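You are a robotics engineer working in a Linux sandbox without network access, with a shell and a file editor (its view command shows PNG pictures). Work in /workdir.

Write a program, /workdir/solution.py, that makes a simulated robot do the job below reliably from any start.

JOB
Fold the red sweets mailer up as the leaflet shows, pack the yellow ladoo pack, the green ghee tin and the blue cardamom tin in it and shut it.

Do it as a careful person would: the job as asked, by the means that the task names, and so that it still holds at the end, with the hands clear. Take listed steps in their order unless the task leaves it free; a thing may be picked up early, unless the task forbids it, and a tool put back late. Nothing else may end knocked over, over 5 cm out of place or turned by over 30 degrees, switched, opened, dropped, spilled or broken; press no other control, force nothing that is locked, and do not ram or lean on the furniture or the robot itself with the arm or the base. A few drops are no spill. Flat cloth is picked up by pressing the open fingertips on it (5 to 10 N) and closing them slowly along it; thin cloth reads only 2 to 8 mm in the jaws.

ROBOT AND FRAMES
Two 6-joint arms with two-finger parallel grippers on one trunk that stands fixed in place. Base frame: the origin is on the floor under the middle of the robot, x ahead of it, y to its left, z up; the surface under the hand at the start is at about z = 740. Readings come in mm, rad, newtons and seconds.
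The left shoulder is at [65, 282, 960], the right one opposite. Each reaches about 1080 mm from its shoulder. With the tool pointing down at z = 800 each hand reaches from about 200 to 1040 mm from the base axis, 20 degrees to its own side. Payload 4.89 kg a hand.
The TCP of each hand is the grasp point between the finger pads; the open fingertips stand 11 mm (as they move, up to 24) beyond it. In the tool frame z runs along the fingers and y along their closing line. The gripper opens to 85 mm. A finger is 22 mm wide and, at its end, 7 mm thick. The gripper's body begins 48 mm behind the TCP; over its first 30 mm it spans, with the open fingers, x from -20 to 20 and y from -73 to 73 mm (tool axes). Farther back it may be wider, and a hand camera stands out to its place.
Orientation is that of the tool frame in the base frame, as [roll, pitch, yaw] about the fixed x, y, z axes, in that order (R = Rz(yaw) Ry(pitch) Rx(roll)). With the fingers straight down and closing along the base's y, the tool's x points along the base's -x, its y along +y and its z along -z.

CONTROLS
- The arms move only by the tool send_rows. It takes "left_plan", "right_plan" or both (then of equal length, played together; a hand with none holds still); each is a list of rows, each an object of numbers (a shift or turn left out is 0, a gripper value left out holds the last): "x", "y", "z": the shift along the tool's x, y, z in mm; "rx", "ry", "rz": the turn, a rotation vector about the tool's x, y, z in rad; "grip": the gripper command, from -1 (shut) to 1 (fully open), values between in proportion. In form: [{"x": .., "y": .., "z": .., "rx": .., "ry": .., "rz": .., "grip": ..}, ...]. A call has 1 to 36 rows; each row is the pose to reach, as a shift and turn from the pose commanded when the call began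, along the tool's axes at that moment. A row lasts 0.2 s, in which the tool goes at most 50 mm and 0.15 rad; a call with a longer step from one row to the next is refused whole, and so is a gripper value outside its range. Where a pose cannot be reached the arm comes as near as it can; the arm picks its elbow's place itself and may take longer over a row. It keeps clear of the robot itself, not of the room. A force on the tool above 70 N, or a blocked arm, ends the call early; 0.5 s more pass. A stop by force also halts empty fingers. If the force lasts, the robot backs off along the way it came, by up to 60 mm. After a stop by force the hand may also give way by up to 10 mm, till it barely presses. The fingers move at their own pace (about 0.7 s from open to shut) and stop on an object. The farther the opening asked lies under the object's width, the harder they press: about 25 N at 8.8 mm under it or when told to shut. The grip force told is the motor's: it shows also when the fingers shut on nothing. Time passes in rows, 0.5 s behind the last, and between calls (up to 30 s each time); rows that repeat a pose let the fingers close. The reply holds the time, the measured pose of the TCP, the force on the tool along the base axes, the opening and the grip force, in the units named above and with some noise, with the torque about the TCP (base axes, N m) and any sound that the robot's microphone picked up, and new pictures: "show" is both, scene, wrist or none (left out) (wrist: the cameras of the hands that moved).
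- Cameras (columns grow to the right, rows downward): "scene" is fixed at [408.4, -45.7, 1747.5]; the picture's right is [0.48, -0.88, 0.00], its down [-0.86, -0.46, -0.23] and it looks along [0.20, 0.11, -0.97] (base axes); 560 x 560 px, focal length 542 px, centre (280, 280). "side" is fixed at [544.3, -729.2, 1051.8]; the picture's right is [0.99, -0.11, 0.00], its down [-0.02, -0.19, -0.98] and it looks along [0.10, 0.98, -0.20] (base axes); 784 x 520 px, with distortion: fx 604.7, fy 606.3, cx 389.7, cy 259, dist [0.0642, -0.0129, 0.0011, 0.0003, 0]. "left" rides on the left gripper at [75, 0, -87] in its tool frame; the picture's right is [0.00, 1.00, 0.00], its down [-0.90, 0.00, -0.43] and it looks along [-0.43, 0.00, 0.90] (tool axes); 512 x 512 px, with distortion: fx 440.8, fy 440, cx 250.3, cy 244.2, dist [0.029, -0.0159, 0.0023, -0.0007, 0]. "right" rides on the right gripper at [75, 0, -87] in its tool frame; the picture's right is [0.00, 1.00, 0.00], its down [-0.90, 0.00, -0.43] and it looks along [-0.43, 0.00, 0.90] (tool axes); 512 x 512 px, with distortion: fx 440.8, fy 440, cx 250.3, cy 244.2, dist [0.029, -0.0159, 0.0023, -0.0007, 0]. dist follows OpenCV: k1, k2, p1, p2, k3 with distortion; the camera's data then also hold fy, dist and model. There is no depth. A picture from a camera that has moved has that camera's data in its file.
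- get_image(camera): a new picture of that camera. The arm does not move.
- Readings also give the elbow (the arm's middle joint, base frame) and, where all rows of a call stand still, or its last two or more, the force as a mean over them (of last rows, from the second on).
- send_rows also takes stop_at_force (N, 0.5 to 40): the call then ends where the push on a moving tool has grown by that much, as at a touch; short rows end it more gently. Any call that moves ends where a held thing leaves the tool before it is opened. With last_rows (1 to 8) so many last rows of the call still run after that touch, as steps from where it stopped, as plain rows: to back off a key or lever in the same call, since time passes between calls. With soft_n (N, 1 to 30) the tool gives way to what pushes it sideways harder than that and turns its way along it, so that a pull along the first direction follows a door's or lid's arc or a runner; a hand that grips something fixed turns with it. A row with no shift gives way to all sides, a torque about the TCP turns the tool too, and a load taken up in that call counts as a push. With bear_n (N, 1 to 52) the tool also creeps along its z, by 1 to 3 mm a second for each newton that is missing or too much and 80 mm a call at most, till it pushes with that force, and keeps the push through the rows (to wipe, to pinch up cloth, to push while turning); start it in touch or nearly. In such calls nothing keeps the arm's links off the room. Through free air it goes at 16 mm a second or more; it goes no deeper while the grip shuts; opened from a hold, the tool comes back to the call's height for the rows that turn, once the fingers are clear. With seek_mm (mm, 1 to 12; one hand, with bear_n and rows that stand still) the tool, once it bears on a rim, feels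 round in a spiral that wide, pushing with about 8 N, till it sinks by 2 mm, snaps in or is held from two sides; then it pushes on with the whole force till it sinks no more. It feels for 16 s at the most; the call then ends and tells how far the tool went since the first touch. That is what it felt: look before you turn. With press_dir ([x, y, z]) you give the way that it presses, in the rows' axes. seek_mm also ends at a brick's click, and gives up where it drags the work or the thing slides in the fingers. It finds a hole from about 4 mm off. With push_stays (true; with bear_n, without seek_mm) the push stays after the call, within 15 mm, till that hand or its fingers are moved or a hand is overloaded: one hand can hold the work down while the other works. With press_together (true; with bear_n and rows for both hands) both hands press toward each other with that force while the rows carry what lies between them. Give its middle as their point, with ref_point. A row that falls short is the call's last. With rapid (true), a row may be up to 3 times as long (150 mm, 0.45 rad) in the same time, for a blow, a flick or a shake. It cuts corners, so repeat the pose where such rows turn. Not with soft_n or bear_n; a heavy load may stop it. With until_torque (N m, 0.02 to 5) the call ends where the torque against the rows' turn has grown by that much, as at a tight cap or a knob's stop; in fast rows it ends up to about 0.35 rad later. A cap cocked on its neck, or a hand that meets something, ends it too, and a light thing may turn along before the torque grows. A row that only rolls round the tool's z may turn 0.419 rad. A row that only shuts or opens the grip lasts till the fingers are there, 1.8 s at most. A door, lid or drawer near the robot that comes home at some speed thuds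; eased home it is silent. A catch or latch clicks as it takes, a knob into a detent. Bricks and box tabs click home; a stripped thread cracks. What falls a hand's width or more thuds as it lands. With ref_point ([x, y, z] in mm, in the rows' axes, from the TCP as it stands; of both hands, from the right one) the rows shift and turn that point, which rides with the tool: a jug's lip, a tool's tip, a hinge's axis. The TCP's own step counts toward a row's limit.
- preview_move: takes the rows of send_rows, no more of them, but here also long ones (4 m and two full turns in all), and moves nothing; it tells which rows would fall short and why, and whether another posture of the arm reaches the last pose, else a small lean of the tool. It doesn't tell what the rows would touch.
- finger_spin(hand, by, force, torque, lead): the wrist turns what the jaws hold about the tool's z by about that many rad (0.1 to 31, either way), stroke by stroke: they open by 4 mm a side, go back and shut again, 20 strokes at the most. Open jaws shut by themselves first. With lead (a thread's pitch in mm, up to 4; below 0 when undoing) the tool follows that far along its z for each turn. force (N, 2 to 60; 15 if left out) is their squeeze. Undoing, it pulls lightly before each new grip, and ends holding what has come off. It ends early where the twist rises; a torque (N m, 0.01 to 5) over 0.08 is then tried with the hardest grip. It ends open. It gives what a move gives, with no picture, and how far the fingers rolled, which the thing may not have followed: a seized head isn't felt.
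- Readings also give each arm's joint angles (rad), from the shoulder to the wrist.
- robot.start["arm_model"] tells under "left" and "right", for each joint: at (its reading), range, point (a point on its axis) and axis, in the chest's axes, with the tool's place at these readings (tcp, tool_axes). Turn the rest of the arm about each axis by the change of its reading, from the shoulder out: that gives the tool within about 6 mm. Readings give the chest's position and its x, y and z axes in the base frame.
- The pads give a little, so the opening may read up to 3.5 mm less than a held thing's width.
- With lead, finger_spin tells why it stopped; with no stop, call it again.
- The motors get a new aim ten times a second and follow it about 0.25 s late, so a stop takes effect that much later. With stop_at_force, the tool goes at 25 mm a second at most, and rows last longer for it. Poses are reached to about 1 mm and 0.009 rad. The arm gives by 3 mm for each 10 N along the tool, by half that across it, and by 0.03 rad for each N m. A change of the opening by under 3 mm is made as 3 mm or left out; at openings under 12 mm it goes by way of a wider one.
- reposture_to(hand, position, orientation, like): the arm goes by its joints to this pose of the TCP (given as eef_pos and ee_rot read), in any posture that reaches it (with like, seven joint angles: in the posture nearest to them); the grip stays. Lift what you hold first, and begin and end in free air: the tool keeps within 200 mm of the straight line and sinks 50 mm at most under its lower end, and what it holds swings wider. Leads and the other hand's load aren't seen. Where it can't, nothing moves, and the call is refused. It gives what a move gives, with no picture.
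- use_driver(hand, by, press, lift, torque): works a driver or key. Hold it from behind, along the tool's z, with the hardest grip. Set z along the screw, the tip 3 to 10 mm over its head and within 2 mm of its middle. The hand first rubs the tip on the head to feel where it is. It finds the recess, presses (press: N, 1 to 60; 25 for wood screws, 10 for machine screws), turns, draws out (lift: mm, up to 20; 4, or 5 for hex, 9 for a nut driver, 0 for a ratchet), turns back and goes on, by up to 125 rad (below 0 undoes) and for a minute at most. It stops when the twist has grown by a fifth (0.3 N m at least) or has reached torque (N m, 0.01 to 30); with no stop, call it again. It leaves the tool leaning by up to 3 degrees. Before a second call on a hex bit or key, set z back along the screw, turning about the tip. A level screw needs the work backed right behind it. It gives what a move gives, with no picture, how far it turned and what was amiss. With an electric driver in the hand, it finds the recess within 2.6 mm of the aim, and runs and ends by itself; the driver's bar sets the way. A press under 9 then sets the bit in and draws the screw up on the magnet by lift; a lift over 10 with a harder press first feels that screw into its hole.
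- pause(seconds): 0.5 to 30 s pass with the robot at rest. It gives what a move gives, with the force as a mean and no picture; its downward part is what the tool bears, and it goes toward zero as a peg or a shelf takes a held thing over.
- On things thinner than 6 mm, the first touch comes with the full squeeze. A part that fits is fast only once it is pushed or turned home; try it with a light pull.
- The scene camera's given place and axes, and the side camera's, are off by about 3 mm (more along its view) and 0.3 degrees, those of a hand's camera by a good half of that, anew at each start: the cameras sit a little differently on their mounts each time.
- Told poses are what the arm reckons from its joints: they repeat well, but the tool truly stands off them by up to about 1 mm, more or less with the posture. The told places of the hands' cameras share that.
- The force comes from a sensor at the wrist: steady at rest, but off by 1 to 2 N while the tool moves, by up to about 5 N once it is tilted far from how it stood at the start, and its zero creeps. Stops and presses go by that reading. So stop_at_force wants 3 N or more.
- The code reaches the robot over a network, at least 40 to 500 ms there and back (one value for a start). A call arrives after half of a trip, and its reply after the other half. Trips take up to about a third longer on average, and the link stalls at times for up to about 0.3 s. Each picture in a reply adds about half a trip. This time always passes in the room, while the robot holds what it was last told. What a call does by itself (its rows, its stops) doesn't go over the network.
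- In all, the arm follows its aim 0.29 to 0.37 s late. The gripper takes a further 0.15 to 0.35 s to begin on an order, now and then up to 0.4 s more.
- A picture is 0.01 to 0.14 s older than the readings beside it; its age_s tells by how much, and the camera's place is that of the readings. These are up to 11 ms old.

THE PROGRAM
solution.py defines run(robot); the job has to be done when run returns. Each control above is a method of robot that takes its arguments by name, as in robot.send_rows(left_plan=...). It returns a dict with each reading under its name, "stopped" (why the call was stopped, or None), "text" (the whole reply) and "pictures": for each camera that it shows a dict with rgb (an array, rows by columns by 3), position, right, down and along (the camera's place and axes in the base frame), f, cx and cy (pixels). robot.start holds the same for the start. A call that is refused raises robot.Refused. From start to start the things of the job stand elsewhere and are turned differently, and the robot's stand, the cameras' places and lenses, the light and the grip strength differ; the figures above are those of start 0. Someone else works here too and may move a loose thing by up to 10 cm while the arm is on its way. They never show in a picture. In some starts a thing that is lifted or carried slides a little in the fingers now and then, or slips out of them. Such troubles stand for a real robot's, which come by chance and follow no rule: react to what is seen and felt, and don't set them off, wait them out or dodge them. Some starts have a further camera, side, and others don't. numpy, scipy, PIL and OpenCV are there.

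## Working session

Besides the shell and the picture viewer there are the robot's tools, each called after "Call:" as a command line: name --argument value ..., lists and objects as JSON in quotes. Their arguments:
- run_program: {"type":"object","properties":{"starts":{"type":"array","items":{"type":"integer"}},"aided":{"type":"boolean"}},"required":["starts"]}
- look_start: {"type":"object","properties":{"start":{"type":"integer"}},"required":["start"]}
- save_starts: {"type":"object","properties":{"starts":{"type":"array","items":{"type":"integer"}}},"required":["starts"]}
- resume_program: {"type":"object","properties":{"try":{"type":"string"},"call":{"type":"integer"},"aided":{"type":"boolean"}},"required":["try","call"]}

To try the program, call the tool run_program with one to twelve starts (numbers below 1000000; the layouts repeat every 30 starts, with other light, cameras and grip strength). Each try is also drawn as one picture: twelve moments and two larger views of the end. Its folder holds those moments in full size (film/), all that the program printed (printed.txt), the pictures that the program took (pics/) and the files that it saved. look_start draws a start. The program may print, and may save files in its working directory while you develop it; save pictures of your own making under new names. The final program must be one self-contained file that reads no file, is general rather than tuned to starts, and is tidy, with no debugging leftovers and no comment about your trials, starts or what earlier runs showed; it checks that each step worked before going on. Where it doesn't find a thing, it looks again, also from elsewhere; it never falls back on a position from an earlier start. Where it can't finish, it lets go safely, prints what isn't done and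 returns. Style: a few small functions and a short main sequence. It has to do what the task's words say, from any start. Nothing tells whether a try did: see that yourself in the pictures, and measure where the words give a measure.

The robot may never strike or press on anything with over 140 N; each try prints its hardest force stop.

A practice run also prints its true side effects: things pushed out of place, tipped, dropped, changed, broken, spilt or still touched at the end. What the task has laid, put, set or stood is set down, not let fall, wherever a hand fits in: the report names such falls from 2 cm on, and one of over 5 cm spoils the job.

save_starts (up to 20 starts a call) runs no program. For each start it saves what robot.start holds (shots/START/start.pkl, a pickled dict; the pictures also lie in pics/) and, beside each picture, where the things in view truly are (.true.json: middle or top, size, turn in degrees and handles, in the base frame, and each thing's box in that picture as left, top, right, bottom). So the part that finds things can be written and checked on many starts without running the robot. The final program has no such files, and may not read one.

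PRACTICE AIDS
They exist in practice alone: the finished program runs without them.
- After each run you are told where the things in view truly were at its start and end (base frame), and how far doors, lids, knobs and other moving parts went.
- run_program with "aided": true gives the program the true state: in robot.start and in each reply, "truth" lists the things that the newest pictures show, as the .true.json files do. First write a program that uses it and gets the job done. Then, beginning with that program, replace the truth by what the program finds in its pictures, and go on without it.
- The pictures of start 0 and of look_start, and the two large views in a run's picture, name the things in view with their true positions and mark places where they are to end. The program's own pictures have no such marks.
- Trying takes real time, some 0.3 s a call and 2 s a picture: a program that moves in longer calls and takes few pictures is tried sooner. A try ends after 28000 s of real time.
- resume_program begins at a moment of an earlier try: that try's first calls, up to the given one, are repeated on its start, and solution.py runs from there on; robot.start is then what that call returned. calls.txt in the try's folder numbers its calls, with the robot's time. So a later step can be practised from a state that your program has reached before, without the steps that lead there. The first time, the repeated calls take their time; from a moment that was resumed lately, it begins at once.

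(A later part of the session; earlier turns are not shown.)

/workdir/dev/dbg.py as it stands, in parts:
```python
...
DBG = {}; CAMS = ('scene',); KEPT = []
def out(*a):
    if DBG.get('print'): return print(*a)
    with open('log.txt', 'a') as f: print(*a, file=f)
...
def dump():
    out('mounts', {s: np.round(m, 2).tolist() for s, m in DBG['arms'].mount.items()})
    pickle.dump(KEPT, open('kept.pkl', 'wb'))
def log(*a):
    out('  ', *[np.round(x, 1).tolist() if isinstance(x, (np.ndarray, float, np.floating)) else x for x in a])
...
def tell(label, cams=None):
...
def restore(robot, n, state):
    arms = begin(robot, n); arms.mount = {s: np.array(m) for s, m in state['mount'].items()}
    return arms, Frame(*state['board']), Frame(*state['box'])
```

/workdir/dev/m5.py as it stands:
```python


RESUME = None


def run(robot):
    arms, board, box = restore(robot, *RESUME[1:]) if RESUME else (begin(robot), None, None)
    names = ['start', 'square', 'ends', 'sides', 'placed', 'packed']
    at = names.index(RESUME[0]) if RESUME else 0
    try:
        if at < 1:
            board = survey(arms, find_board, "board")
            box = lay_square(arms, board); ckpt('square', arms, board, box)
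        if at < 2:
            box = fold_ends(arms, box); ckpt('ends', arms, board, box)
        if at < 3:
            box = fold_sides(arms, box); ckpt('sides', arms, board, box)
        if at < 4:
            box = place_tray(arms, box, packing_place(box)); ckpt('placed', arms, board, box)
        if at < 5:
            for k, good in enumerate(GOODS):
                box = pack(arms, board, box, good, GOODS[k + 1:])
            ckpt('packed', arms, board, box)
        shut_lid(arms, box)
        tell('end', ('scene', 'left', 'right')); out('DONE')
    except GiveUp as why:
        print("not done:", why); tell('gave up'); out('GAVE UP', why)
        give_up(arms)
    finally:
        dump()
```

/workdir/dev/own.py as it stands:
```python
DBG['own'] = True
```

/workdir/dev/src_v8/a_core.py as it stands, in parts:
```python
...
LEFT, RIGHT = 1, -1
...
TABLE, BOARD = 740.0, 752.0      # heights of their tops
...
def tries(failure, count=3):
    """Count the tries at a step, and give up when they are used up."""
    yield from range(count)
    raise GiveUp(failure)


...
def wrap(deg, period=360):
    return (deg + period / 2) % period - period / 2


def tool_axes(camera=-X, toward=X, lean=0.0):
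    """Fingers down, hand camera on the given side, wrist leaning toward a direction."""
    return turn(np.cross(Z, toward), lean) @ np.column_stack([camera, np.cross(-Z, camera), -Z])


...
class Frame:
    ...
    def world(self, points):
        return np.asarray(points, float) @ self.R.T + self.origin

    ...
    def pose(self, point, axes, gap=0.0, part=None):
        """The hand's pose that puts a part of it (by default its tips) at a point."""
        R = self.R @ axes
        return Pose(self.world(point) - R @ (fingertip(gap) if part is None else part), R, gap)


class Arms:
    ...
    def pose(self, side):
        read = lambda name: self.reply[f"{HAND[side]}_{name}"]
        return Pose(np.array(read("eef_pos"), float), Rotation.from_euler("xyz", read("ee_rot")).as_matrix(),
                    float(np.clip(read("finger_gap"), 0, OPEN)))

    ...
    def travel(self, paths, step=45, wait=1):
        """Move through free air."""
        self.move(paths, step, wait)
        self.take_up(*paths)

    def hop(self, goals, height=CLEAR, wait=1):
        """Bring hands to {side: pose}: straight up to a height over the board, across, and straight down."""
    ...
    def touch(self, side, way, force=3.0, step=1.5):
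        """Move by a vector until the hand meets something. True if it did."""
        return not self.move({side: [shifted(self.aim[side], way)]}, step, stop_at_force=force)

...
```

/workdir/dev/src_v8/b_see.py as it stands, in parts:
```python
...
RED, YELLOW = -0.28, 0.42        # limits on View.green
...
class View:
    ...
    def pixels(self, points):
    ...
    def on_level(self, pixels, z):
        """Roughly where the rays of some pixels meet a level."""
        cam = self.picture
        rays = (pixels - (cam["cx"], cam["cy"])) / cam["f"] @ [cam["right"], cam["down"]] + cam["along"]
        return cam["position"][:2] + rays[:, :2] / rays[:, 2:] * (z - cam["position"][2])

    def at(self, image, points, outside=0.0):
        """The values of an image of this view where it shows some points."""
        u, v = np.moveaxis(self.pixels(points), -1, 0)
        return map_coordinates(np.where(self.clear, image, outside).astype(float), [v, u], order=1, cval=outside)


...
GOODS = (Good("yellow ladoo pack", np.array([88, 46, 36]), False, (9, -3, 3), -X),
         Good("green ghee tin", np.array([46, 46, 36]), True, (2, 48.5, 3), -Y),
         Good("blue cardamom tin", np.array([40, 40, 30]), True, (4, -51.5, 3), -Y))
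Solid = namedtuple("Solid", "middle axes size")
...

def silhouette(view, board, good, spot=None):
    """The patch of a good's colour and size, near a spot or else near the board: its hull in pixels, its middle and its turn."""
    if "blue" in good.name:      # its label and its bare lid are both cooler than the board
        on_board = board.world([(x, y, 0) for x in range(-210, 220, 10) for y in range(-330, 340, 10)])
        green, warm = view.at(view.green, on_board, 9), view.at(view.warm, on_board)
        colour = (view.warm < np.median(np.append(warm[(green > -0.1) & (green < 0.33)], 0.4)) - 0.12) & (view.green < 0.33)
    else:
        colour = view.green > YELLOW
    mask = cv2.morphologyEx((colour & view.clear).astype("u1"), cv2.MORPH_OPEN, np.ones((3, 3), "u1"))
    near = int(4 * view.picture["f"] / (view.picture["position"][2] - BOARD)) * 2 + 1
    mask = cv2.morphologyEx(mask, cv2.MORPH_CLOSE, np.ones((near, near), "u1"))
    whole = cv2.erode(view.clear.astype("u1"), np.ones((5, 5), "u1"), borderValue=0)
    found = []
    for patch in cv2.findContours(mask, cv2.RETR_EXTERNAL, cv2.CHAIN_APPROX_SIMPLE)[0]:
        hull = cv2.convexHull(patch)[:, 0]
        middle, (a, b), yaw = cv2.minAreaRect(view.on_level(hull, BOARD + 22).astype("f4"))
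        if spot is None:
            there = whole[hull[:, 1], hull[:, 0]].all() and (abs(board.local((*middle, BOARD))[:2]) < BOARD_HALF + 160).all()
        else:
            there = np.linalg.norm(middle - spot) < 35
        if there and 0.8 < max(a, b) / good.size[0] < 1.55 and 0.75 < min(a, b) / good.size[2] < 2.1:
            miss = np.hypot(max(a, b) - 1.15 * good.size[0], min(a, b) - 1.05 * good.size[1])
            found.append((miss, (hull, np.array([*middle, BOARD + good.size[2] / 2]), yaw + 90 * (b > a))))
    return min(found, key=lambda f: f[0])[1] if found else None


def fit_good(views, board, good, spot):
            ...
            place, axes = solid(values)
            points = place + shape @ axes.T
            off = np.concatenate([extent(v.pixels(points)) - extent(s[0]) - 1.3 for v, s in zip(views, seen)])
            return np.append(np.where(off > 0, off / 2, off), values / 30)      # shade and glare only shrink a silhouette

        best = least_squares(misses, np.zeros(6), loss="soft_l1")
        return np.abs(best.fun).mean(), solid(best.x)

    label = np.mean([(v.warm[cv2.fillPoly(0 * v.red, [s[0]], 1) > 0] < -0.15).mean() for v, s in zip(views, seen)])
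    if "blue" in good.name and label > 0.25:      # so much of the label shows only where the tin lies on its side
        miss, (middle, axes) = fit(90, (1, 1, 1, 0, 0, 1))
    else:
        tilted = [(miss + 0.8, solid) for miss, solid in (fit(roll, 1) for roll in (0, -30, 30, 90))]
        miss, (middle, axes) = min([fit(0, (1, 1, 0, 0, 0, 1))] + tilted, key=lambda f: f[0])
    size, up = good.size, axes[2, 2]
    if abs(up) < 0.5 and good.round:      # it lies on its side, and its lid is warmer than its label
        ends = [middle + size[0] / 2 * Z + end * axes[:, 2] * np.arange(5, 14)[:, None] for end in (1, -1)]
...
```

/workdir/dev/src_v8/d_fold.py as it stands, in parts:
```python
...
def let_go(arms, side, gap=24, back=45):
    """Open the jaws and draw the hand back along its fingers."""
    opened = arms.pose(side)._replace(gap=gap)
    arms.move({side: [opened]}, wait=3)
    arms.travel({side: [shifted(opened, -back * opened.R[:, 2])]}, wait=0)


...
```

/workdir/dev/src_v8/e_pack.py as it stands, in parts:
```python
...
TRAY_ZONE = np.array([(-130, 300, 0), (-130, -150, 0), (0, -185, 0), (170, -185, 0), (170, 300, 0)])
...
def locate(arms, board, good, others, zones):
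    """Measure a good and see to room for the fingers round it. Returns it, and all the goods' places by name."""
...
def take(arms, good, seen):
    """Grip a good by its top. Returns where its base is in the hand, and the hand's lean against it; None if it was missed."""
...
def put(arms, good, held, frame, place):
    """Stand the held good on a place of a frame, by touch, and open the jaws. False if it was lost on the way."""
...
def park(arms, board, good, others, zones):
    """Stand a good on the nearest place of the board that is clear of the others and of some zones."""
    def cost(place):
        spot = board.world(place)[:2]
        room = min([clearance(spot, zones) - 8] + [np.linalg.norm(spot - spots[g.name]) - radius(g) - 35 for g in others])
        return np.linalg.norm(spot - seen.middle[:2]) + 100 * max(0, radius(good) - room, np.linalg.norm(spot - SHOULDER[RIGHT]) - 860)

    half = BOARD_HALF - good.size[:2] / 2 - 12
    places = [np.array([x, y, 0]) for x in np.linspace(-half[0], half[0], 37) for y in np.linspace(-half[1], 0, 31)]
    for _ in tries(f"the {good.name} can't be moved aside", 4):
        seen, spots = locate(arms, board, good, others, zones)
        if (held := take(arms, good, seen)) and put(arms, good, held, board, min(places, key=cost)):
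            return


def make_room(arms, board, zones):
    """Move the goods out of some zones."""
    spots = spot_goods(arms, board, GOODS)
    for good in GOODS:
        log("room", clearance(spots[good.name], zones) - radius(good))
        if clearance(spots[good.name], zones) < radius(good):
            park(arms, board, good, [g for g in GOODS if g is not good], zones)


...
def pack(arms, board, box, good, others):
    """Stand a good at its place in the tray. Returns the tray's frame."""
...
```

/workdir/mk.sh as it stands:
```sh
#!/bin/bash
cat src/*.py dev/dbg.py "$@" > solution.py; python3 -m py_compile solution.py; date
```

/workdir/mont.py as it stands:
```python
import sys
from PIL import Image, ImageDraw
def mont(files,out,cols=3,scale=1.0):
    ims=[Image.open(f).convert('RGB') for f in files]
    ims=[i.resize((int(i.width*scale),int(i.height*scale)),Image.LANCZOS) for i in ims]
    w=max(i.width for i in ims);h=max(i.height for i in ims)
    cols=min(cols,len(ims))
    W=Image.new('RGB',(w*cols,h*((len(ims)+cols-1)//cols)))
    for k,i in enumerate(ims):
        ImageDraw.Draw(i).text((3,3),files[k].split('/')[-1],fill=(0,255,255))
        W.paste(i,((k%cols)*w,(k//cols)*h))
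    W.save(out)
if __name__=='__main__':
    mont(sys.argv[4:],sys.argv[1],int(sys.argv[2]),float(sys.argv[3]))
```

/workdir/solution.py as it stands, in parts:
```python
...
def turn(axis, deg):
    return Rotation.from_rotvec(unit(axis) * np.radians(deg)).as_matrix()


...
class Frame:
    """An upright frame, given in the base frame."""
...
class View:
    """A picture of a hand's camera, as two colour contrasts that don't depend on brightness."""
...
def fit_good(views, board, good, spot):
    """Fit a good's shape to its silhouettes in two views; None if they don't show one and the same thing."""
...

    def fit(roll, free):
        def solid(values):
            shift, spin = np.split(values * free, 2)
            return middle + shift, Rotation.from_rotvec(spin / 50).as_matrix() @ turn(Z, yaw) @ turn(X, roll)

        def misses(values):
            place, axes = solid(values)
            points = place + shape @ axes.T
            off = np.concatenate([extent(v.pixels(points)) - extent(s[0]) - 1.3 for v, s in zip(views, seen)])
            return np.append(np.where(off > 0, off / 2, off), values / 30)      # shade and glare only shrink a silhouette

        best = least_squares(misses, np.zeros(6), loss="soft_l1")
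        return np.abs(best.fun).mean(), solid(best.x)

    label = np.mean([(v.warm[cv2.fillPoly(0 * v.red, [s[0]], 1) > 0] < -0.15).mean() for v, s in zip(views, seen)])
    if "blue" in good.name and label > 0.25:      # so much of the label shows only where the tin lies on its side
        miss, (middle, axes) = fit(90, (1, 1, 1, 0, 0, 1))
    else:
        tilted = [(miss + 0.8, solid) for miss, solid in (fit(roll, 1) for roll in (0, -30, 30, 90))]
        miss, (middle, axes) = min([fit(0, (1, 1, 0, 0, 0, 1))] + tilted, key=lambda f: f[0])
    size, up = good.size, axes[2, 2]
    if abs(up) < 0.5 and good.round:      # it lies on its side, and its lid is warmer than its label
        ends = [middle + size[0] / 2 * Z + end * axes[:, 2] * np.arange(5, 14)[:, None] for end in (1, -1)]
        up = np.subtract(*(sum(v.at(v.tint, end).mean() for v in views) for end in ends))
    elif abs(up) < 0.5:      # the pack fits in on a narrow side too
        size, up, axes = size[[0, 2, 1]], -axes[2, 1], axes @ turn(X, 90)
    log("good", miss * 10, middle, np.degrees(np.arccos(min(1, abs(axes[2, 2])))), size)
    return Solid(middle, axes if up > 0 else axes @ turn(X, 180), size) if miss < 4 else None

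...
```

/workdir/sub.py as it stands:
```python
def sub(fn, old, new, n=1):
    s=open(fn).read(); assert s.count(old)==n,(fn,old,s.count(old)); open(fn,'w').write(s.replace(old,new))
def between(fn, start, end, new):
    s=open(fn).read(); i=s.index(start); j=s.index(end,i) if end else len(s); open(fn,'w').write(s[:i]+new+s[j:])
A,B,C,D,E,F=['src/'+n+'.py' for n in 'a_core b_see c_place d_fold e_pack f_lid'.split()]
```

View /workdir/v/a.png

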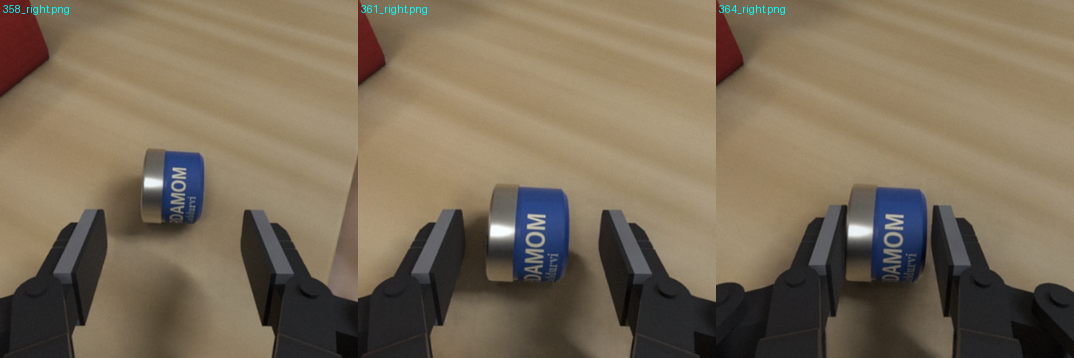

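```bash
cd /workdir && cat > p_.py <<'EOF'
from sub import *
sub(B, '''    def fit(roll, free):
        def solid(values):
            shift, spin = np.split(values * free, 2)
            return middle + shift, Rotation.from_rotvec(spin / 50).as_matrix() @ turn(Z, yaw) @ turn(X, roll)
''', '''    def fit(roll, free, swing=0):
        def solid(values):
            shift, spin = np.split(values * free, 2)
            return middle + shift, Rotation.from_rotvec(spin / 50).as_matrix() @ turn(Z, yaw + swing) @ turn(X, roll)
''')
between(B, '''    if "blue" in good.name and label > 0.25''', '''    size, up = good.size, axes[2, 2]''', '''    lying = [fit(90, (1, 1, 1, 0, 0, 1), swing) for swing in range(0, 180, 45)]
    if "blue" in good.name and label > 0.25:      # so much of the label shows only where the tin lies on its side
        fits = lying
    else:
        leaning = lying + [fit(roll, 1) for roll in (0, -30, 30)]
        fits = [fit(0, (1, 1, 0, 0, 0, 1))] + [(miss + 0.8, solid) for miss, solid in leaning]
    miss, (middle, axes) = min(fits, key=lambda f: f[0])
''')
EOF
cp solution.py v/old_sol.py; python3 p_.py; ./mk.sh dev/m5.py dev/own.py; cat > dev/tv12.py <<'EOF'
# kept close views of all runs: old and new fit against the truth
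import sys,glob,pickle,time; sys.path.insert(0,'/workdir'); sys.path.insert(0,'/workdir/v')
import numpy as np, solution as S, old_sol as O
from multiprocessing import Pool
def one(f):
    res=[]
    for k in pickle.load(open(f,'rb')):
        if isinstance(k['what'],str) and len(k['pics'])==2 and (t:=(k['truth'] or {}).get(k['what'])):
            row=[]
            for M in (O,S):
                L=[]; M.log=lambda *a:L.append(a)
                g=[g for g in M.GOODS if g.name==k['what']][0]; V=[M.View(p,k['mount']) for p in k['pics']]
                B=M.Frame((t['centre'][0],t['centre'][1]+230,752),0); t0=time.process_time()
                r=M.fit_good(V,B,g,np.array(t['centre'][:2])); dt=time.process_time()-t0
                row.append((round(L[-1][1]/10,1),np.round(r.middle-t['centre'],1).tolist(),int(np.degrees(np.arccos(min(1,r.axes[2,2])))),int(np.degrees(np.arctan2(r.axes[1,2],r.axes[0,2])))) if r else None)
            res.append((f.split('/')[-2],k['n'],g.name.split()[1],t['tilt'],t['yaw'],row,dt))
    return res
if __name__=='__main__':
    fs=[f for a in sys.argv[1:] for f in sorted(glob.glob(f'runs/{a}/kept.pkl'))]
    R=[r for rs in Pool(8).map(one,fs) for r in rs]
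    print(len(R),'fits; cpu',np.mean([r[-1] for r in R]))
    for r in R:
        if r[3]>45 or not r[5][1] or not r[5][0] or r[5][0][2]!=r[5][1][2] or np.abs(r[5][1][1]).max()>3.5: print(*r[:5],*r[5])
EOF
OMP_NUM_THREADS=1 python3 dev/tv12.py '05*' '06*' '07*'; grep -B6 -A3 -E "70(\.[0-9])? N" runs/072_start113/log.txt | cut -c1-230 | head -30
```

```text
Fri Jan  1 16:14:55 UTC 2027
245 fits; cpu 0.17516671944897957
051_start5 340 cardamom 87 179.0 (np.float64(2.8), [0.4, 2.0, -2.8], 90, -90) (np.float64(2.8), [0.4, 2.0, -2.8], 90, -90)
051_start5 348 cardamom 87 179.0 (np.float64(3.3), [1.1, 3.8, -2.9], 90, -83) (np.float64(3.1), [0.5, 4.9, -1.6], 89, 130)
051_start5 364 cardamom 87 -180.0 (np.float64(3.1), [0.7, 1.9, -4.1], 89, -85) (np.float64(3.1), [0.7, 1.9, -4.1], 89, -85)
052_start21 52 cardamom 0 -123.0 (np.float64(1.8), [0.7, -1.2, 4.9], 2, -65) (np.float64(1.8), [0.7, -1.2, 4.9], 2, -65)
054_start21 34 cardamom 0 -123.0 (np.float64(1.9), [0.8, -1.4, 5.1], 2, -30) (np.float64(1.9), [0.8, -1.4, 5.1], 2, -30)
054_start28 34 ghee 0 141.0 (np.float64(2.5), [-2.2, 0.9, 5.2], 5, 144) (np.float64(2.5), [-2.2, 0.9, 5.2], 5, 144)
054_start7 34 cardamom 0 17.0 (np.float64(1.5), [-0.6, -0.1, 4.2], 4, -134) (np.float64(1.5), [-0.6, -0.1, 4.2], 4, -134)
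058_start33 27 ghee 180 -39.0 (np.float64(1.7), [1.6, 0.0, -3.1], 6, -118) (np.float64(1.7), [1.6, 0.0, -3.1], 6, -118)
058_start33 38 ghee 180 -12.0 (np.float64(1.7), [1.9, 0.8, -3.4], 7, -116) (np.float64(1.7), [1.9, 0.8, -3.4], 7, -116)
058_start33 44 ghee 180 -12.0 (np.float64(1.7), [1.9, 0.6, -3.4], 7, -118) (np.float64(1.7), [1.9, 0.6, -3.4], 7, -118)
058_start33 50 ghee 180 -12.0 (np.float64(1.6), [2.1, 0.6, -3.6], 6, -119) (np.float64(1.6), [2.1, 0.6, -3.6], 6, -119)
058_start41 340 cardamom 30 -26.0 None None
058_start41 348 cardamom 30 -26.0 None None
058_start58 346 cardamom 87 -2.0 (np.float64(2.8), [1.1, 1.9, -2.3], 90, -92) (np.float64(2.8), [1.1, 1.9, -2.3], 90, -92)
058_start58 354 cardamom 87 -2.0 (np.float64(2.8), [1.0, 1.7, -2.0], 90, -91) (np.float64(2.8), [1.0, 1.7, -2.0], 90, -91)
060_start70 16 cardamom 0 56.0 (np.float64(1.3), [1.2, -1.0, 4.5], 2, -151) (np.float64(1.3), [1.2, -1.0, 4.5], 2, -151)
065_start70 289 ladoo 90 179.0 (np.float64(2.3), [1.1, -0.7, -5.5], 6, -119) (np.float64(2.4), [1.1, -0.9, -5.3], 6, -118)
066_start103 257 ladoo 0 -111.0 (np.float64(3.0), [0.2, 2.3, -6.4], 9, -149) (np.float64(3.0), [0.2, 2.3, -6.4], 9, -149)
066_start103 265 ladoo 0 -111.0 (np.float64(3.0), [-0.0, 2.1, -5.8], 7, -149) (np.float64(3.0), [-0.0, 2.1, -5.8], 7, -149)
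066_start95 309 cardamom 87 179.0 (np.float64(2.7), [1.5, 1.3, -1.0], 90, -88) (np.float64(2.7), [1.5, 1.3, -1.0], 90, -88)
066_start95 317 cardamom 87 179.0 (np.float64(3.2), [1.8, 3.4, -2.0], 90, -84) (np.float64(3.0), [0.9, 3.9, -0.6], 90, -4)
066_start98 236 ladoo 12 -128.0 (np.float64(3.1), [2.0, 1.5, -4.6], 14, -127) (np.float64(3.1), [2.0, 1.5, -4.6], 14, -127)
066_start98 244 ladoo 12 -128.0 (np.float64(3.1), [1.8, 1.4, -4.3], 13, -127) (np.float64(3.1), [1.8, 1.4, -4.3], 13, -127)
066_start98 304 cardamom 0 112.0 None None
066_start99 27 cardamom 0 -140.0 None None
066_start99 33 cardamom 0 -140.0 (np.float64(3.8), [-4.3, -3.5, 12.6], 33, -78) (np.float64(3.8), [-4.3, -3.5, 12.6], 33, -78)
066_start99 44 cardamom 0 -141.0 (np.float64(3.9), [-3.3, -4.4, 12.9], 32, -79) (np.float64(3.9), [-3.3, -4.4, 12.9], 32, -79)
066_start99 50 cardamom 0 -141.0 (np.float64(4.0), [-3.3, -4.5, 12.7], 32, -77) (np.float64(4.0), [-3.3, -4.5, 12.7], 32, -77)
066_start99 58 cardamom 0 -141.0 (np.float64(3.9), [-3.3, -4.7, 13.8], 32, -76) (np.float64(3.9), [-3.3, -4.7, 13.8], 32, -76)
066_start99 69 cardamom 0 -141.0 (np.float64(3.5), [-2.9, -3.2, 10.6], 46, 126) (np.float64(3.5), [-2.9, -3.2, 10.6], 46, 126)
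072_start102 255 ladoo 11 41.0 (np.float64(3.8), [0.7, 1.9, -4.4], 10, -124) (np.float64(3.8), [0.7, 1.9, -4.4], 10, -124)
072_start102 263 ladoo 11 41.0 (np.float64(3.7), [0.8, 1.8, -4.3], 11, -119) (np.float64(3.7), [0.8, 1.8, -4.3], 11, -119)
072_start113 256 ladoo 0 -115.0 (np.float64(2.8), [0.9, 2.1, -6.5], 7, -145) (np.float64(2.8), [0.9, 2.1, -6.5], 7, -145)
072_start114 16 cardamom 0 63.0 (np.float64(1.6), [1.4, -0.3, 5.4], 4, -117) (np.float64(1.6), [1.4, -0.3, 5.4], 4, -117)
072_start117 262 ladoo 15 162.0 None None
072_start117 270 ladoo 15 162.0 None None
072_start117 276 ladoo 15 162.0 None None
072_start117 282 ladoo 15 162.0 None None
072_start65 300 cardamom 87 179.0 (np.float64(2.7), [1.2, 1.6, -2.1], 90, -89) (np.float64(2.7), [1.2, 1.6, -2.1], 90, -89)
072_start65 308 cardamom 87 179.0 (np.float64(3.3), [1.4, 3.3, -2.6], 90, -91) (np.float64(3.0), [1.0, 4.3, -2.0], 90, -4)
077_start120 305 cardamom 87 19.0 (np.float64(3.0), [-0.9, -1.1, 2.9], 90, -151) (np.float64(2.3), [0.1, -0.6, 3.1], 89, 113)
   fit 95.9 [230.1, 236.9]
CKPT square 26 {'t': 39.3, 'mount': {1: [-0.69, 0.11, -0.11, -0.49, 0.21, -0.04], -1: [0.59, 0.12, -5.28, -0.94, -0.12, 0.67]}, 'board': ([685.0, 75.0, 752.0], 0.0), 'box': ([605.6, 154.1, 752.0], 7.46)}
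   [33] sees M[605,155,753] y-82.0 t0 
   fit 98.7 [41.9, 34.1]
   [33] Frame((605.0,153.9,752),7.72) error 0.0 -1.1 -0.3
   loosen 13.1 [7.3, -0.2, 0.1]
   msg[44]: stopped in row 7 (left hand): the force on the tool passed its limit at 70 N (the readings are from after the stop); the commanded pose is now the measured one
[46] lifted:  | L[-8,0,37] R[0,0,-1]
[48] loose:  | L[-8,0,38] R[1,0,-1]
[49] hooked:  | L[-8,1,37] R[1,1,0]
```

```bash
cd /workdir && cat > dev/tv13.py <<'EOF'
import sys,pickle; sys.path.insert(0,'/workdir')
import numpy as np, cv2, solution as S
cases=[a.split(':') for a in sys.argv[1:]]
cols=[]
for run,n in cases:
    k=[k for k in pickle.load(open(f'runs/{run}/kept.pkl','rb')) if k['n']==int(n) and isinstance(k['what'],str)][-1]
    t=k['truth'][k['what']]; g=[g for g in S.GOODS if g.name==k['what']][0]; B=S.Frame((t['centre'][0],t['centre'][1]+230,752),0)
    col=[]
    for p in k['pics']:
        v=S.View(p,k['mount']); u,w=v.pixels(np.array(t['centre'])).astype(int); im=p['rgb'][...,::-1].copy()
        s=S.silhouette(v,B,g,np.array(t['centre'][:2]))
        if s: cv2.polylines(im,[s[0]],True,(0,255,0),1)
        wm=cv2.applyColorMap(np.clip((v.warm+1.0)*128,0,255).astype('u1'),cv2.COLORMAP_JET); wm[(v.warm<-0.15)]//=2
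        col+=[x[w-75:w+75,u-75:u+75] for x in (im,wm)]
    cols.append(np.vstack(col))
cv2.imwrite('v/a.png',np.hstack(cols))
EOF
python3 dev/tv13.py 051_start5:348 058_start58:346 066_start95:317 072_start65:308 077_start120:305 066_start99:33 066_start98:304 058_start41:340 072_start114:16
```

```text
(no output)
```

View /workdir/v/a.png

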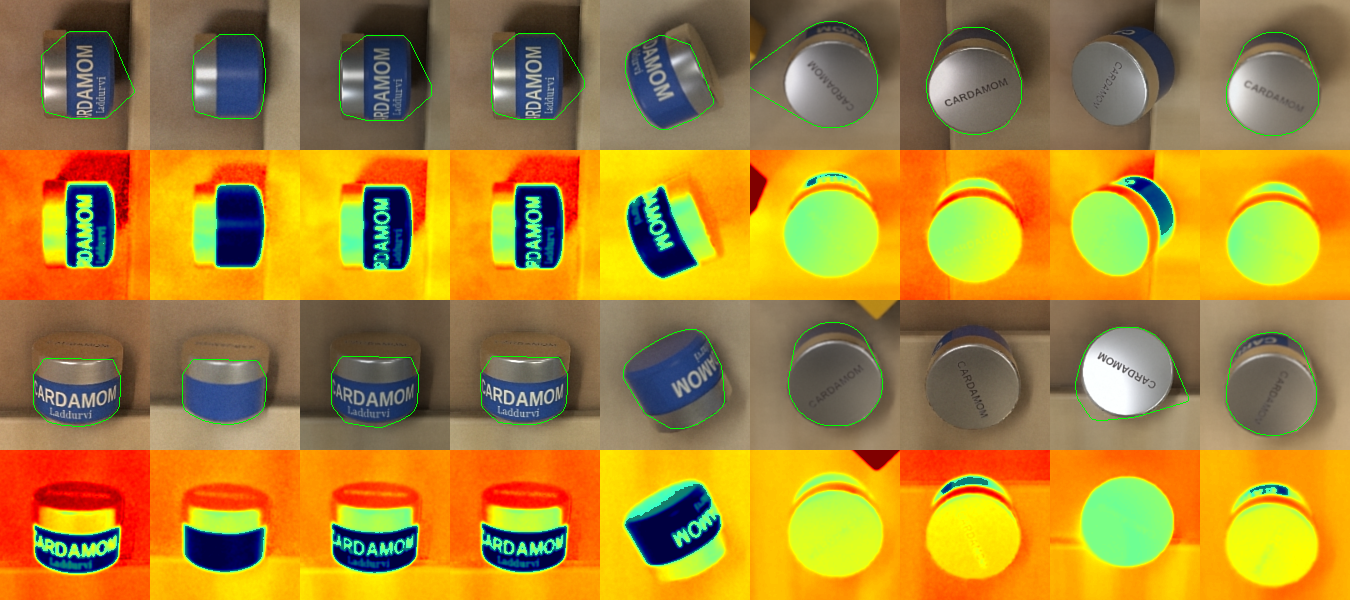

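```bash
cd /workdir && cat > dev/tv14.py <<'EOF'
import sys,pickle; sys.path.insert(0,'/workdir')
import numpy as np, cv2, solution as S
cols=[]
for run,n,i in [a.split(':') for a in sys.argv[1:]]:
    k=[k for k in pickle.load(open(f'runs/{run}/kept.pkl','rb')) if k['n']==int(n) and isinstance(k['what'],str)][-1]
    t=k['truth'][k['what']]; board=S.Frame((t['centre'][0],t['centre'][1]+230,752),0)
    p=k['pics'][int(i)]; view=S.View(p,k['mount'])
    on_board = board.world([(x, y, 0) for x in range(-210, 220, 10) for y in range(-330, 340, 10)])
    green, warm = view.at(view.green, on_board, 9), view.at(view.warm, on_board)
    m=np.median(np.append(warm[(green > -0.1) & (green < 0.33)], 0.4)); print(run,m)
    colour = (view.warm < m - 0.12) & (view.green < 0.33)
    im=p['rgb'][...,::-1].copy(); im2=cv2.applyColorMap(np.clip((view.warm+0.2)*280,0,255).astype('u1'),cv2.COLORMAP_JET); im2[colour]//=2
    cols.append(np.vstack([im[80:380,100:400],im2[80:380,100:400]]))
cv2.imwrite('v/a.png',np.hstack(cols))
EOF
python3 dev/tv14.py 066_start99:33:0 066_start98:304:1 058_start41:340:0 058_start41:340:1
```

```text
066_start99 0.39496079058847666
066_start98 0.5508961205963883
058_start41 0.45093656581077624
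058_start41 0.45019737044897434
```

View /workdir/v/a.png

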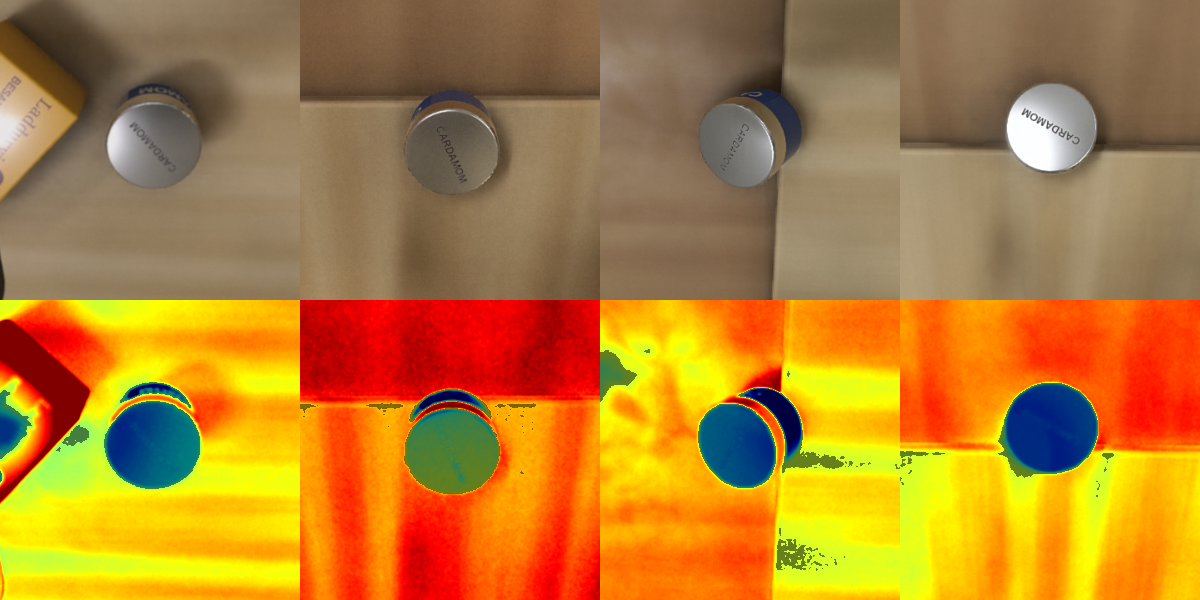

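```bash
cd /workdir && cat > p_.py <<'EOF'
from sub import *
between(B, 'def silhouette(view, board, good, spot=None):', '''        hull = cv2.convexHull(patch)[:, 0]''', '''def patches(view, board, good):
    """The outlines of all patches that have a good's colour."""
    colours = [view.green > YELLOW]
    if "blue" in good.name:      # its label and its bare lid are both cooler than the board, by more or less with the light
        on_board = board.world([(x, y, 0) for x in range(-210, 220, 10) for y in range(-330, 340, 10)])
        green, warm = view.at(view.green, on_board, 9), view.at(view.warm, on_board)
        wood = np.median(np.append(warm[(green > -0.1) & (green < 0.33)], 0.4))
        colours = [(view.warm < wood - by) & (view.green < 0.33) for by in (0.12, 0.2)]
    near = int(4 * view.picture["f"] / (view.picture["position"][2] - BOARD)) * 2 + 1
    for colour in colours:
        mask = cv2.morphologyEx((colour & view.clear).astype("u1"), cv2.MORPH_OPEN, np.ones((3, 3), "u1"))
        mask = cv2.morphologyEx(mask, cv2.MORPH_CLOSE, np.ones((near, near), "u1"))
        yield from cv2.findContours(mask, cv2.RETR_EXTERNAL, cv2.CHAIN_APPROX_SIMPLE)[0]


def silhouette(view, board, good, spot=None):
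    """The patch of a good's colour and size, near a spot or else near the board: its hull in pixels, its middle and its turn."""
    whole = cv2.erode(view.clear.astype("u1"), np.ones((5, 5), "u1"), borderValue=0)
    found = []
    for patch in patches(view, board, good):
''')
sub(B, '''            miss = np.hypot(max(a, b) - 1.15 * good.size[0], min(a, b) - 1.05 * good.size[1])
''', '''            ragged = 1 - cv2.contourArea(patch) / cv2.contourArea(hull)
            miss = np.hypot(max(a, b) - 1.15 * good.size[0], min(a, b) - 1.05 * good.size[1]) + 60 * ragged
''')
between(B, '''    label = np.mean([(v.warm''', '''    size, up = good.size, axes[2, 2]''', '''    label = [v.on_level(np.argwhere(cv2.fillPoly(0 * v.red, [s[0]], 1) & (v.warm < -0.25))[:, ::-1], BOARD + 22)
             for v, s in zip(views, seen)]
    if "blue" in good.name and sum(map(len, label)) > 0.22 * sum(cv2.contourArea(s[0]) for s in seen):
        points = np.vstack([part - part.mean(0) for part in label if len(part)])      # it lies on its side, across the label's band
        band = np.degrees(np.angle(((points @ (1, 1j)) ** 2).sum())) / 2
        log("label", sum(map(len, label)) / sum(cv2.contourArea(s[0]) for s in seen) * 100)
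        fits = [fit(90, (1, 1, 1, 0, 0, 0), band - yaw)]
    else:
        leaning = [fit(roll, 1) for roll in (0, -30, 30)] + [fit(90, (1, 1, 1, 0, 0, 1), swing) for swing in range(0, 180, 45)]
        fits = [fit(0, (1, 1, 0, 0, 0, 1))] + [(miss + 0.8, solid) for miss, solid in leaning]
    miss, (middle, axes) = min(fits, key=lambda f: f[0])
''')
EOF
python3 p_.py; ./mk.sh dev/m5.py dev/own.py; sed -i "s/row.append((round(L\[-1\]\[1\]\/10,1)/row.append((float(round(L[-1][1]\/10,1))/; s/if r\[3\]>45 or not r\[5\]\[1\]/if r[3]>45 or (r[5][0] and r[5][1] and abs(r[5][0][0]-r[5][1][0])>0.45) or not r[5][1]/; s/r\[5\]\[0\]\[2\]!=r\[5\]\[1\]\[2\]/abs(r[5][0][2]-r[5][1][2])>4/" dev/tv12.py; OMP_NUM_THREADS=1 python3 dev/tv12.py '05*' '06*' '07*' | grep -v -E "ladoo|058_start33"
```

```text
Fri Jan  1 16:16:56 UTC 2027
245 fits; cpu 0.1801986232408163
051_start5 340 cardamom 87 179.0 (2.8, [0.4, 2.0, -2.8], 90, -90) (2.8, [0.4, 2.0, -2.8], 89, -89)
051_start5 348 cardamom 87 179.0 (3.3, [1.1, 3.8, -2.9], 90, -83) (3.4, [0.5, 3.6, -2.5], 89, -91)
051_start5 364 cardamom 87 -180.0 (3.1, [0.7, 1.9, -4.1], 89, -85) (3.1, [0.4, 1.8, -3.9], 89, -88)
054_start28 34 ghee 0 141.0 (2.5, [-2.2, 0.9, 5.2], 5, 144) (2.5, [-2.2, 0.9, 5.2], 5, 144)
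058_start41 340 cardamom 30 -26.0 None (2.7, [-2.9, -1.4, 8.7], 42, -40)
058_start41 348 cardamom 30 -26.0 None (1.3, [0.2, -0.3, -1.6], 23, -97)
058_start41 364 cardamom 0 -35.0 (1.2, [-0.0, -1.6, 0.0], 0, 0) (0.6, [0.1, -1.2, 0.0], 0, 0)
058_start58 346 cardamom 87 -2.0 (2.8, [1.1, 1.9, -2.3], 90, -92) (2.8, [1.1, 1.8, -2.2], 89, -91)
058_start58 354 cardamom 87 -2.0 (2.8, [1.0, 1.7, -2.0], 90, -91) (2.8, [1.0, 1.7, -2.0], 89, -90)
058_start58 370 cardamom 0 170.0 (2.9, [-1.9, -3.0, 3.5], 20, 58) (1.4, [-0.3, -0.9, 0.0], 0, 0)
060_start70 16 cardamom 0 56.0 (1.3, [1.2, -1.0, 4.5], 2, -151) (1.5, [1.4, -0.8, 3.8], 4, -124)
060_start70 277 cardamom 0 115.0 (0.4, [1.3, -0.9, 0.0], 0, 0) (1.0, [1.4, -0.7, 0.0], 0, 0)
065_start70 375 cardamom 0 115.0 (0.4, [1.3, -1.0, 0.0], 0, 0) (1.0, [1.4, -0.9, 0.0], 0, 0)
066_start95 309 cardamom 87 179.0 (2.7, [1.5, 1.3, -1.0], 90, -88) (2.7, [1.4, 1.3, -1.1], 89, -89)
066_start95 317 cardamom 87 179.0 (3.2, [1.8, 3.4, -2.0], 90, -84) (3.3, [1.4, 3.0, -1.2], 89, -90)
066_start98 304 cardamom 0 112.0 None (0.9, [1.3, -0.7, 0.0], 0, 0)
066_start99 27 cardamom 0 -140.0 None (2.0, [-2.6, 0.4, 0.0], 0, 0)
066_start99 33 cardamom 0 -140.0 (3.8, [-4.3, -3.5, 12.6], 33, -78) (2.0, [-2.6, 0.5, 0.0], 0, 0)
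066_start99 44 cardamom 0 -141.0 (3.9, [-3.3, -4.4, 12.9], 32, -79) (2.0, [-1.8, -0.4, 0.0], 0, 0)
066_start99 50 cardamom 0 -141.0 (4.0, [-3.3, -4.5, 12.7], 32, -77) (2.0, [-1.8, -0.5, 0.0], 0, 0)
066_start99 58 cardamom 0 -141.0 (3.9, [-3.3, -4.7, 13.8], 32, -76) (1.8, [-1.8, -0.4, 0.0], 0, 0)
066_start99 69 cardamom 0 -141.0 (3.5, [-2.9, -3.2, 10.6], 46, 126) (1.9, [-1.9, -0.0, 0.0], 0, 0)
072_start109 48 cardamom 0 -28.0 (4.0, [0.9, 1.1, 0.0], 0, 0) (0.9, [0.3, 1.1, 0.0], 0, 0)
072_start109 318 cardamom 0 -28.0 (0.5, [-0.9, 0.1, 0.0], 0, 0) (1.0, [-1.0, 0.1, 0.0], 0, 0)
072_start113 300 cardamom 0 -4.0 (0.5, [0.9, -1.2, 0.0], 0, 0) (1.1, [0.9, -1.2, 0.0], 0, 0)
072_start114 16 cardamom 0 63.0 (1.6, [1.4, -0.3, 5.4], 4, -117) (1.6, [1.4, -0.3, 5.4], 4, -117)
072_start65 300 cardamom 87 179.0 (2.7, [1.2, 1.6, -2.1], 90, -89) (2.7, [1.2, 1.6, -2.0], 89, -89)
072_start65 308 cardamom 87 179.0 (3.3, [1.4, 3.3, -2.6], 90, -91) (3.3, [1.4, 3.4, -2.6], 89, -89)
077_start120 305 cardamom 87 19.0 (3.0, [-0.9, -1.1, 2.9], 90, -151) (2.4, [-0.4, -0.7, 2.9], 90, 118)
```

```bash
cd /workdir && cat > p_.py <<'EOF'
from sub import *
between(E, '''    for _ in tries(f"the {good.name} can't be moved aside", 4):''', '''def make_room''', '''    for _ in tries(f"the {good.name} can't be moved aside", 6):
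        seen, spots = locate(arms, board, good, others, zones)
        place, facing = min(places, key=cost), np.degrees(np.arctan2(seen.axes[0, 2], -seen.axes[1, 2]))
        log("facing", facing, place)
        if good.round and seen.axes[2, 2] < 0.5 and not -35 < facing < 60:      # a fallen tin is first turned, lid to the right
            if held := take(arms, good, Solid(seen.middle, turn(Z, facing + 90), good.size * (1, 1, 0.6))):
                put(arms, good, held, Frame(board.world(place), 180 * (facing > 0)), np.zeros(3))
        elif (held := take(arms, good, seen)) and put(arms, good, held, board, place):
            return


''')
EOF
python3 p_.py; cat > dev/m7.py <<'EOF'


def lay(arms, board, good, others, zones, spot, facing):
    """practice only: lay a standing tin on its side"""
    seen, _ = locate(arms, board, good, others, zones)
    held = take(arms, good, seen); g = arms.aim[RIGHT].gap
    base = held[0]; mid = base - Z * good.size[2] / 2
    arms.hop({RIGHT: Frame((*spot, BOARD), 0).pose((0, 0, 70), tool_axes(-X), g, mid)})
    arms.travel({RIGHT: [Frame((*spot, BOARD), 0).pose((0, 0, 45), tool_axes(Y, -Y, 66), g, mid)]})
    arms.touch(RIGHT, -25 * Z, 3, step=3)
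    let_go(arms, RIGHT, g + 14, 40)
    spin(arms, board, good, others, zones, spot, facing)


def spin(arms, board, good, others, zones, spot, want):
    seen, _ = locate(arms, board, good, others, zones)
    facing = np.degrees(np.arctan2(seen.axes[0, 2], -seen.axes[1, 2]))
    out('LAID', np.round(seen.axes[:, 2], 2), DBG['last'].get(good.name))
    if seen.axes[2, 2] < 0.5 and (held := take(arms, good, Solid(seen.middle, turn(Z, facing + 90), good.size * (1, 1, 0.6)))):
        R = arms.aim[RIGHT].R; heading = np.degrees(np.arctan2(-R[1, 0], -R[0, 0]))
        put(arms, good, held, Frame((*spot, BOARD), np.clip(wrap(heading + want - facing - 25) + 25, -120, 170) - 90), np.zeros(3))


def run(robot):
    arms, board, box = restore(robot, 299, dict(mount={1: [0] * 6, -1: [0] * 6}, board=([684, 145, 752], 1), box=([577, 145, 752], 0)))
    L, G, C = GOODS; zones = [box.world(TRAY_ZONE)]
    try:
        park(arms, board, C, [], zones); out('PARKED')
        for good, facing in ((C, 100), (C, -70), (C, 50), (C, -30)):
            lay(arms, board, good, [], zones, (600, -110), facing)
            park(arms, board, good, [], zones); out('PARKED')
        pack(arms, board, box, C, [])
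        tell('end', ('scene', 'left', 'right')); out('DONE')
    except GiveUp as why:
        print("not done:", why); tell('gave up'); out('GAVE UP', why)
    finally:
        dump()
EOF
./mk.sh dev/m7.py dev/own.py
```

```text
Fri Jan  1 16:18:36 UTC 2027
```

Call:
resume_program --try "076_start120" --call 299 --aided true

```text
start 120: the program ran to its end; ended at 861 s after 66 calls; force stops 0; side effects: blue cardamom tin was let fall 3 cm into its place; picture: runs/078_start120/film.png
truly, at the start (base frame, mm): red sweets mailer middle [600.0, 219.0, 753.0], turned -89.0 degrees; yellow ladoo pack middle [768.0, -110.0, 770.0], turned 34.0 degrees; red sweets mailer inside top [604.0, 219.0, 755.0], turned -89.0 degrees; green ghee tin middle [697.0, 12.0, 770.0], turned 160.0 degrees; blue cardamom tin middle [580.0, -134.0, 767.0], turned -45.0 degrees; red sweets mailer left back ear middle [687.0, 336.0, 753.0], turned to 0.0 degrees (shut 90.0, open 0.0); red sweets mailer left outer wall middle [597.0, 344.0, 753.0], turned to 0.0 degrees (shut 90.0, open 0.0); red sweets mailer back wall middle [690.0, 220.0, 753.0], turned to -0.0 degrees (shut 90.0, open 0.0); red sweets mailer left wall top middle [597.0, 378.0, 753.0], turned to -0.0 degrees (shut 90.0, open 0.0); red sweets mailer left inner wall middle [596.0, 413.0, 753.0], turned to -0.0 degrees (shut 90.0, open 0.0); red sweets mailer left front ear middle [508.0, 333.0, 753.0], turned to -0.0 degrees (shut 90.0, open 0.0); red sweets mailer left lid wing middle [778.0, 327.0, 753.0], turned to 0.0 degrees (shut 90.0, open 0.0); red sweets mailer front wall middle [509.0, 217.0, 753.0], turned to 0.0 degrees (shut 90.0, open 0.0); red sweets mailer lid middle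 [779.0, 222.0, 753.0], turned to 0.0 degrees (shut 90.0, open 0.0); pale packing board middle [684.0, 145.0, 746.0], turned -89.0 degrees; red sweets mailer right back ear middle [691.0, 104.0, 753.0], turned to 0.0 degrees (shut 90.0, open 0.0)
truly, at the end (base frame, mm): red sweets mailer middle [577.0, 145.0, 753.0], turned -90.0 degrees; yellow ladoo pack middle [587.0, 143.0, 773.0], turned 1.0 degrees; red sweets mailer inside top [581.0, 145.0, 755.0], turned -90.0 degrees; green ghee tin middle [580.0, 194.0, 773.0], turned 161.0 degrees; blue cardamom tin middle [566.0, -106.0, 772.0], turned 19.0 degrees; red sweets mailer left lid wing middle [660.0, 250.0, 870.0], turned to -0.0 degrees (shut 90.0, open 0.0); red sweets mailer right wall top middle [578.0, 54.0, 816.0], turned to 91.4 degrees (shut 90.0, open 0.0); red sweets mailer right outer wall middle [578.0, 51.0, 785.0], turned to 89.6 degrees (shut 90.0, open 0.0); red sweets mailer right lid wing middle [660.0, 40.0, 870.0], turned to 0.0 degrees (shut 90.0, open 0.0); red sweets mailer right inner wall middle [578.0, 58.0, 785.0], turned to 87.9 degrees (shut 90.0, open 0.0); red sweets mailer left wall top middle [577.0, 235.0, 816.0], turned to 91.5 degrees (shut 90.0, open 0.0); red sweets mailer left outer wall middle [577.0, 238.0, 785.0], turned to 89.6 degrees (shut 90.0, open 0.0); red sweets mailer left inner wall middle [577.0, 231.0, 785.0], turned to 87.8 degrees (shut 90.0, open 0.0); red sweets mailer left back ear middle [610.0, 235.0, 784.0], turned to 89.5 degrees (shut 90.0, open 0.0); red sweets mailer lid middle [660.0, 145.0, 869.0], turned to -22.3 degrees (shut 90.0, open 0.0); red sweets mailer tuck flap middle [693.0, 145.0, 948.0], turned to -0.3 degrees (shut 90.0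, open 0.0)
truly, parts that move: red sweets mailer left back ear turns from 90 (shut) to 0 (open) degrees: 0 at the start, 0 to 89.5 on the way, 89.5 at the end; red sweets mailer left outer wall turns from 90 (shut) to 0 (open) degrees: 0 at the start, 0 to 89.6 on the way, 89.6 at the end; red sweets mailer back wall turns from 90 (shut) to 0 (open) degrees: -0 at the start, -0 to 89.4 on the way, 89.4 at the end; red sweets mailer left wall top turns from 90 (shut) to 0 (open) degrees: -0 at the start, -0 to 91.5 on the way, 91.5 at the end; red sweets mailer left inner wall turns from 90 (shut) to 0 (open) degrees: -0 at the start, -0 to 87.8 on the way, 87.8 at the end; red sweets mailer left front ear turns from 90 (shut) to 0 (open) degrees: -0 at the start, -0 to -0 on the way, -0 at the end; red sweets mailer left lid wing turns from 90 (shut) to 0 (open) degrees: 0 at the start, 0 to 0 on the way, -0 at the end; red sweets mailer front wall turns from 90 (shut) to 0 (open) degrees: 0 at the start, 0 to 90.6 on the way, 90.6 at the end
not done: the blue cardamom tin can't be moved aside
```

```bash
cd /workdir && grep -v sees runs/078_start120/log.txt | cut -c1-200 | head -20; python3 mont.py v/a.png 4 0.5 $(ls runs/078_start120/film/*.png | tail -4)
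```

```text
   label 52.2
   good 23.4 [565.4, -106.7, 775.2] 90.0 [40, 40, 30]
   facing -150.9 [-125.3, -246.4, 0.0]
   gap 35.1
   label 52.1
   good 23.6 [565.5, -106.7, 774.9] 90.0 [40, 40, 30]
   facing -151.3 [-125.3, -246.4, 0.0]
   gap 35.1
   label 53.0
   good 23.9 [565.6, -106.9, 775.1] 90.0 [40, 40, 30]
   facing -150.5 [-125.3, -246.4, 0.0]
   gap 35.1
   label 52.7
   good 24.0 [565.5, -107.0, 775.3] 90.0 [40, 40, 30]
   facing -150.7 [-125.3, -246.4, 0.0]
   gap 35.1
   label 52.3
   good 23.4 [565.6, -106.9, 774.9] 90.0 [40, 40, 30]
   facing -151.0 [-125.3, -246.4, 0.0]
   gap 35.1
```

```bash
cd /workdir && sed -i 's/good.size \* (1, 1, 0.6)/good.size[0] + 6 * Z/' src/e_pack.py dev/m7.py && ./mk.sh dev/m7.py dev/own.py
```

```text
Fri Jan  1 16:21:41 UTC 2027
```

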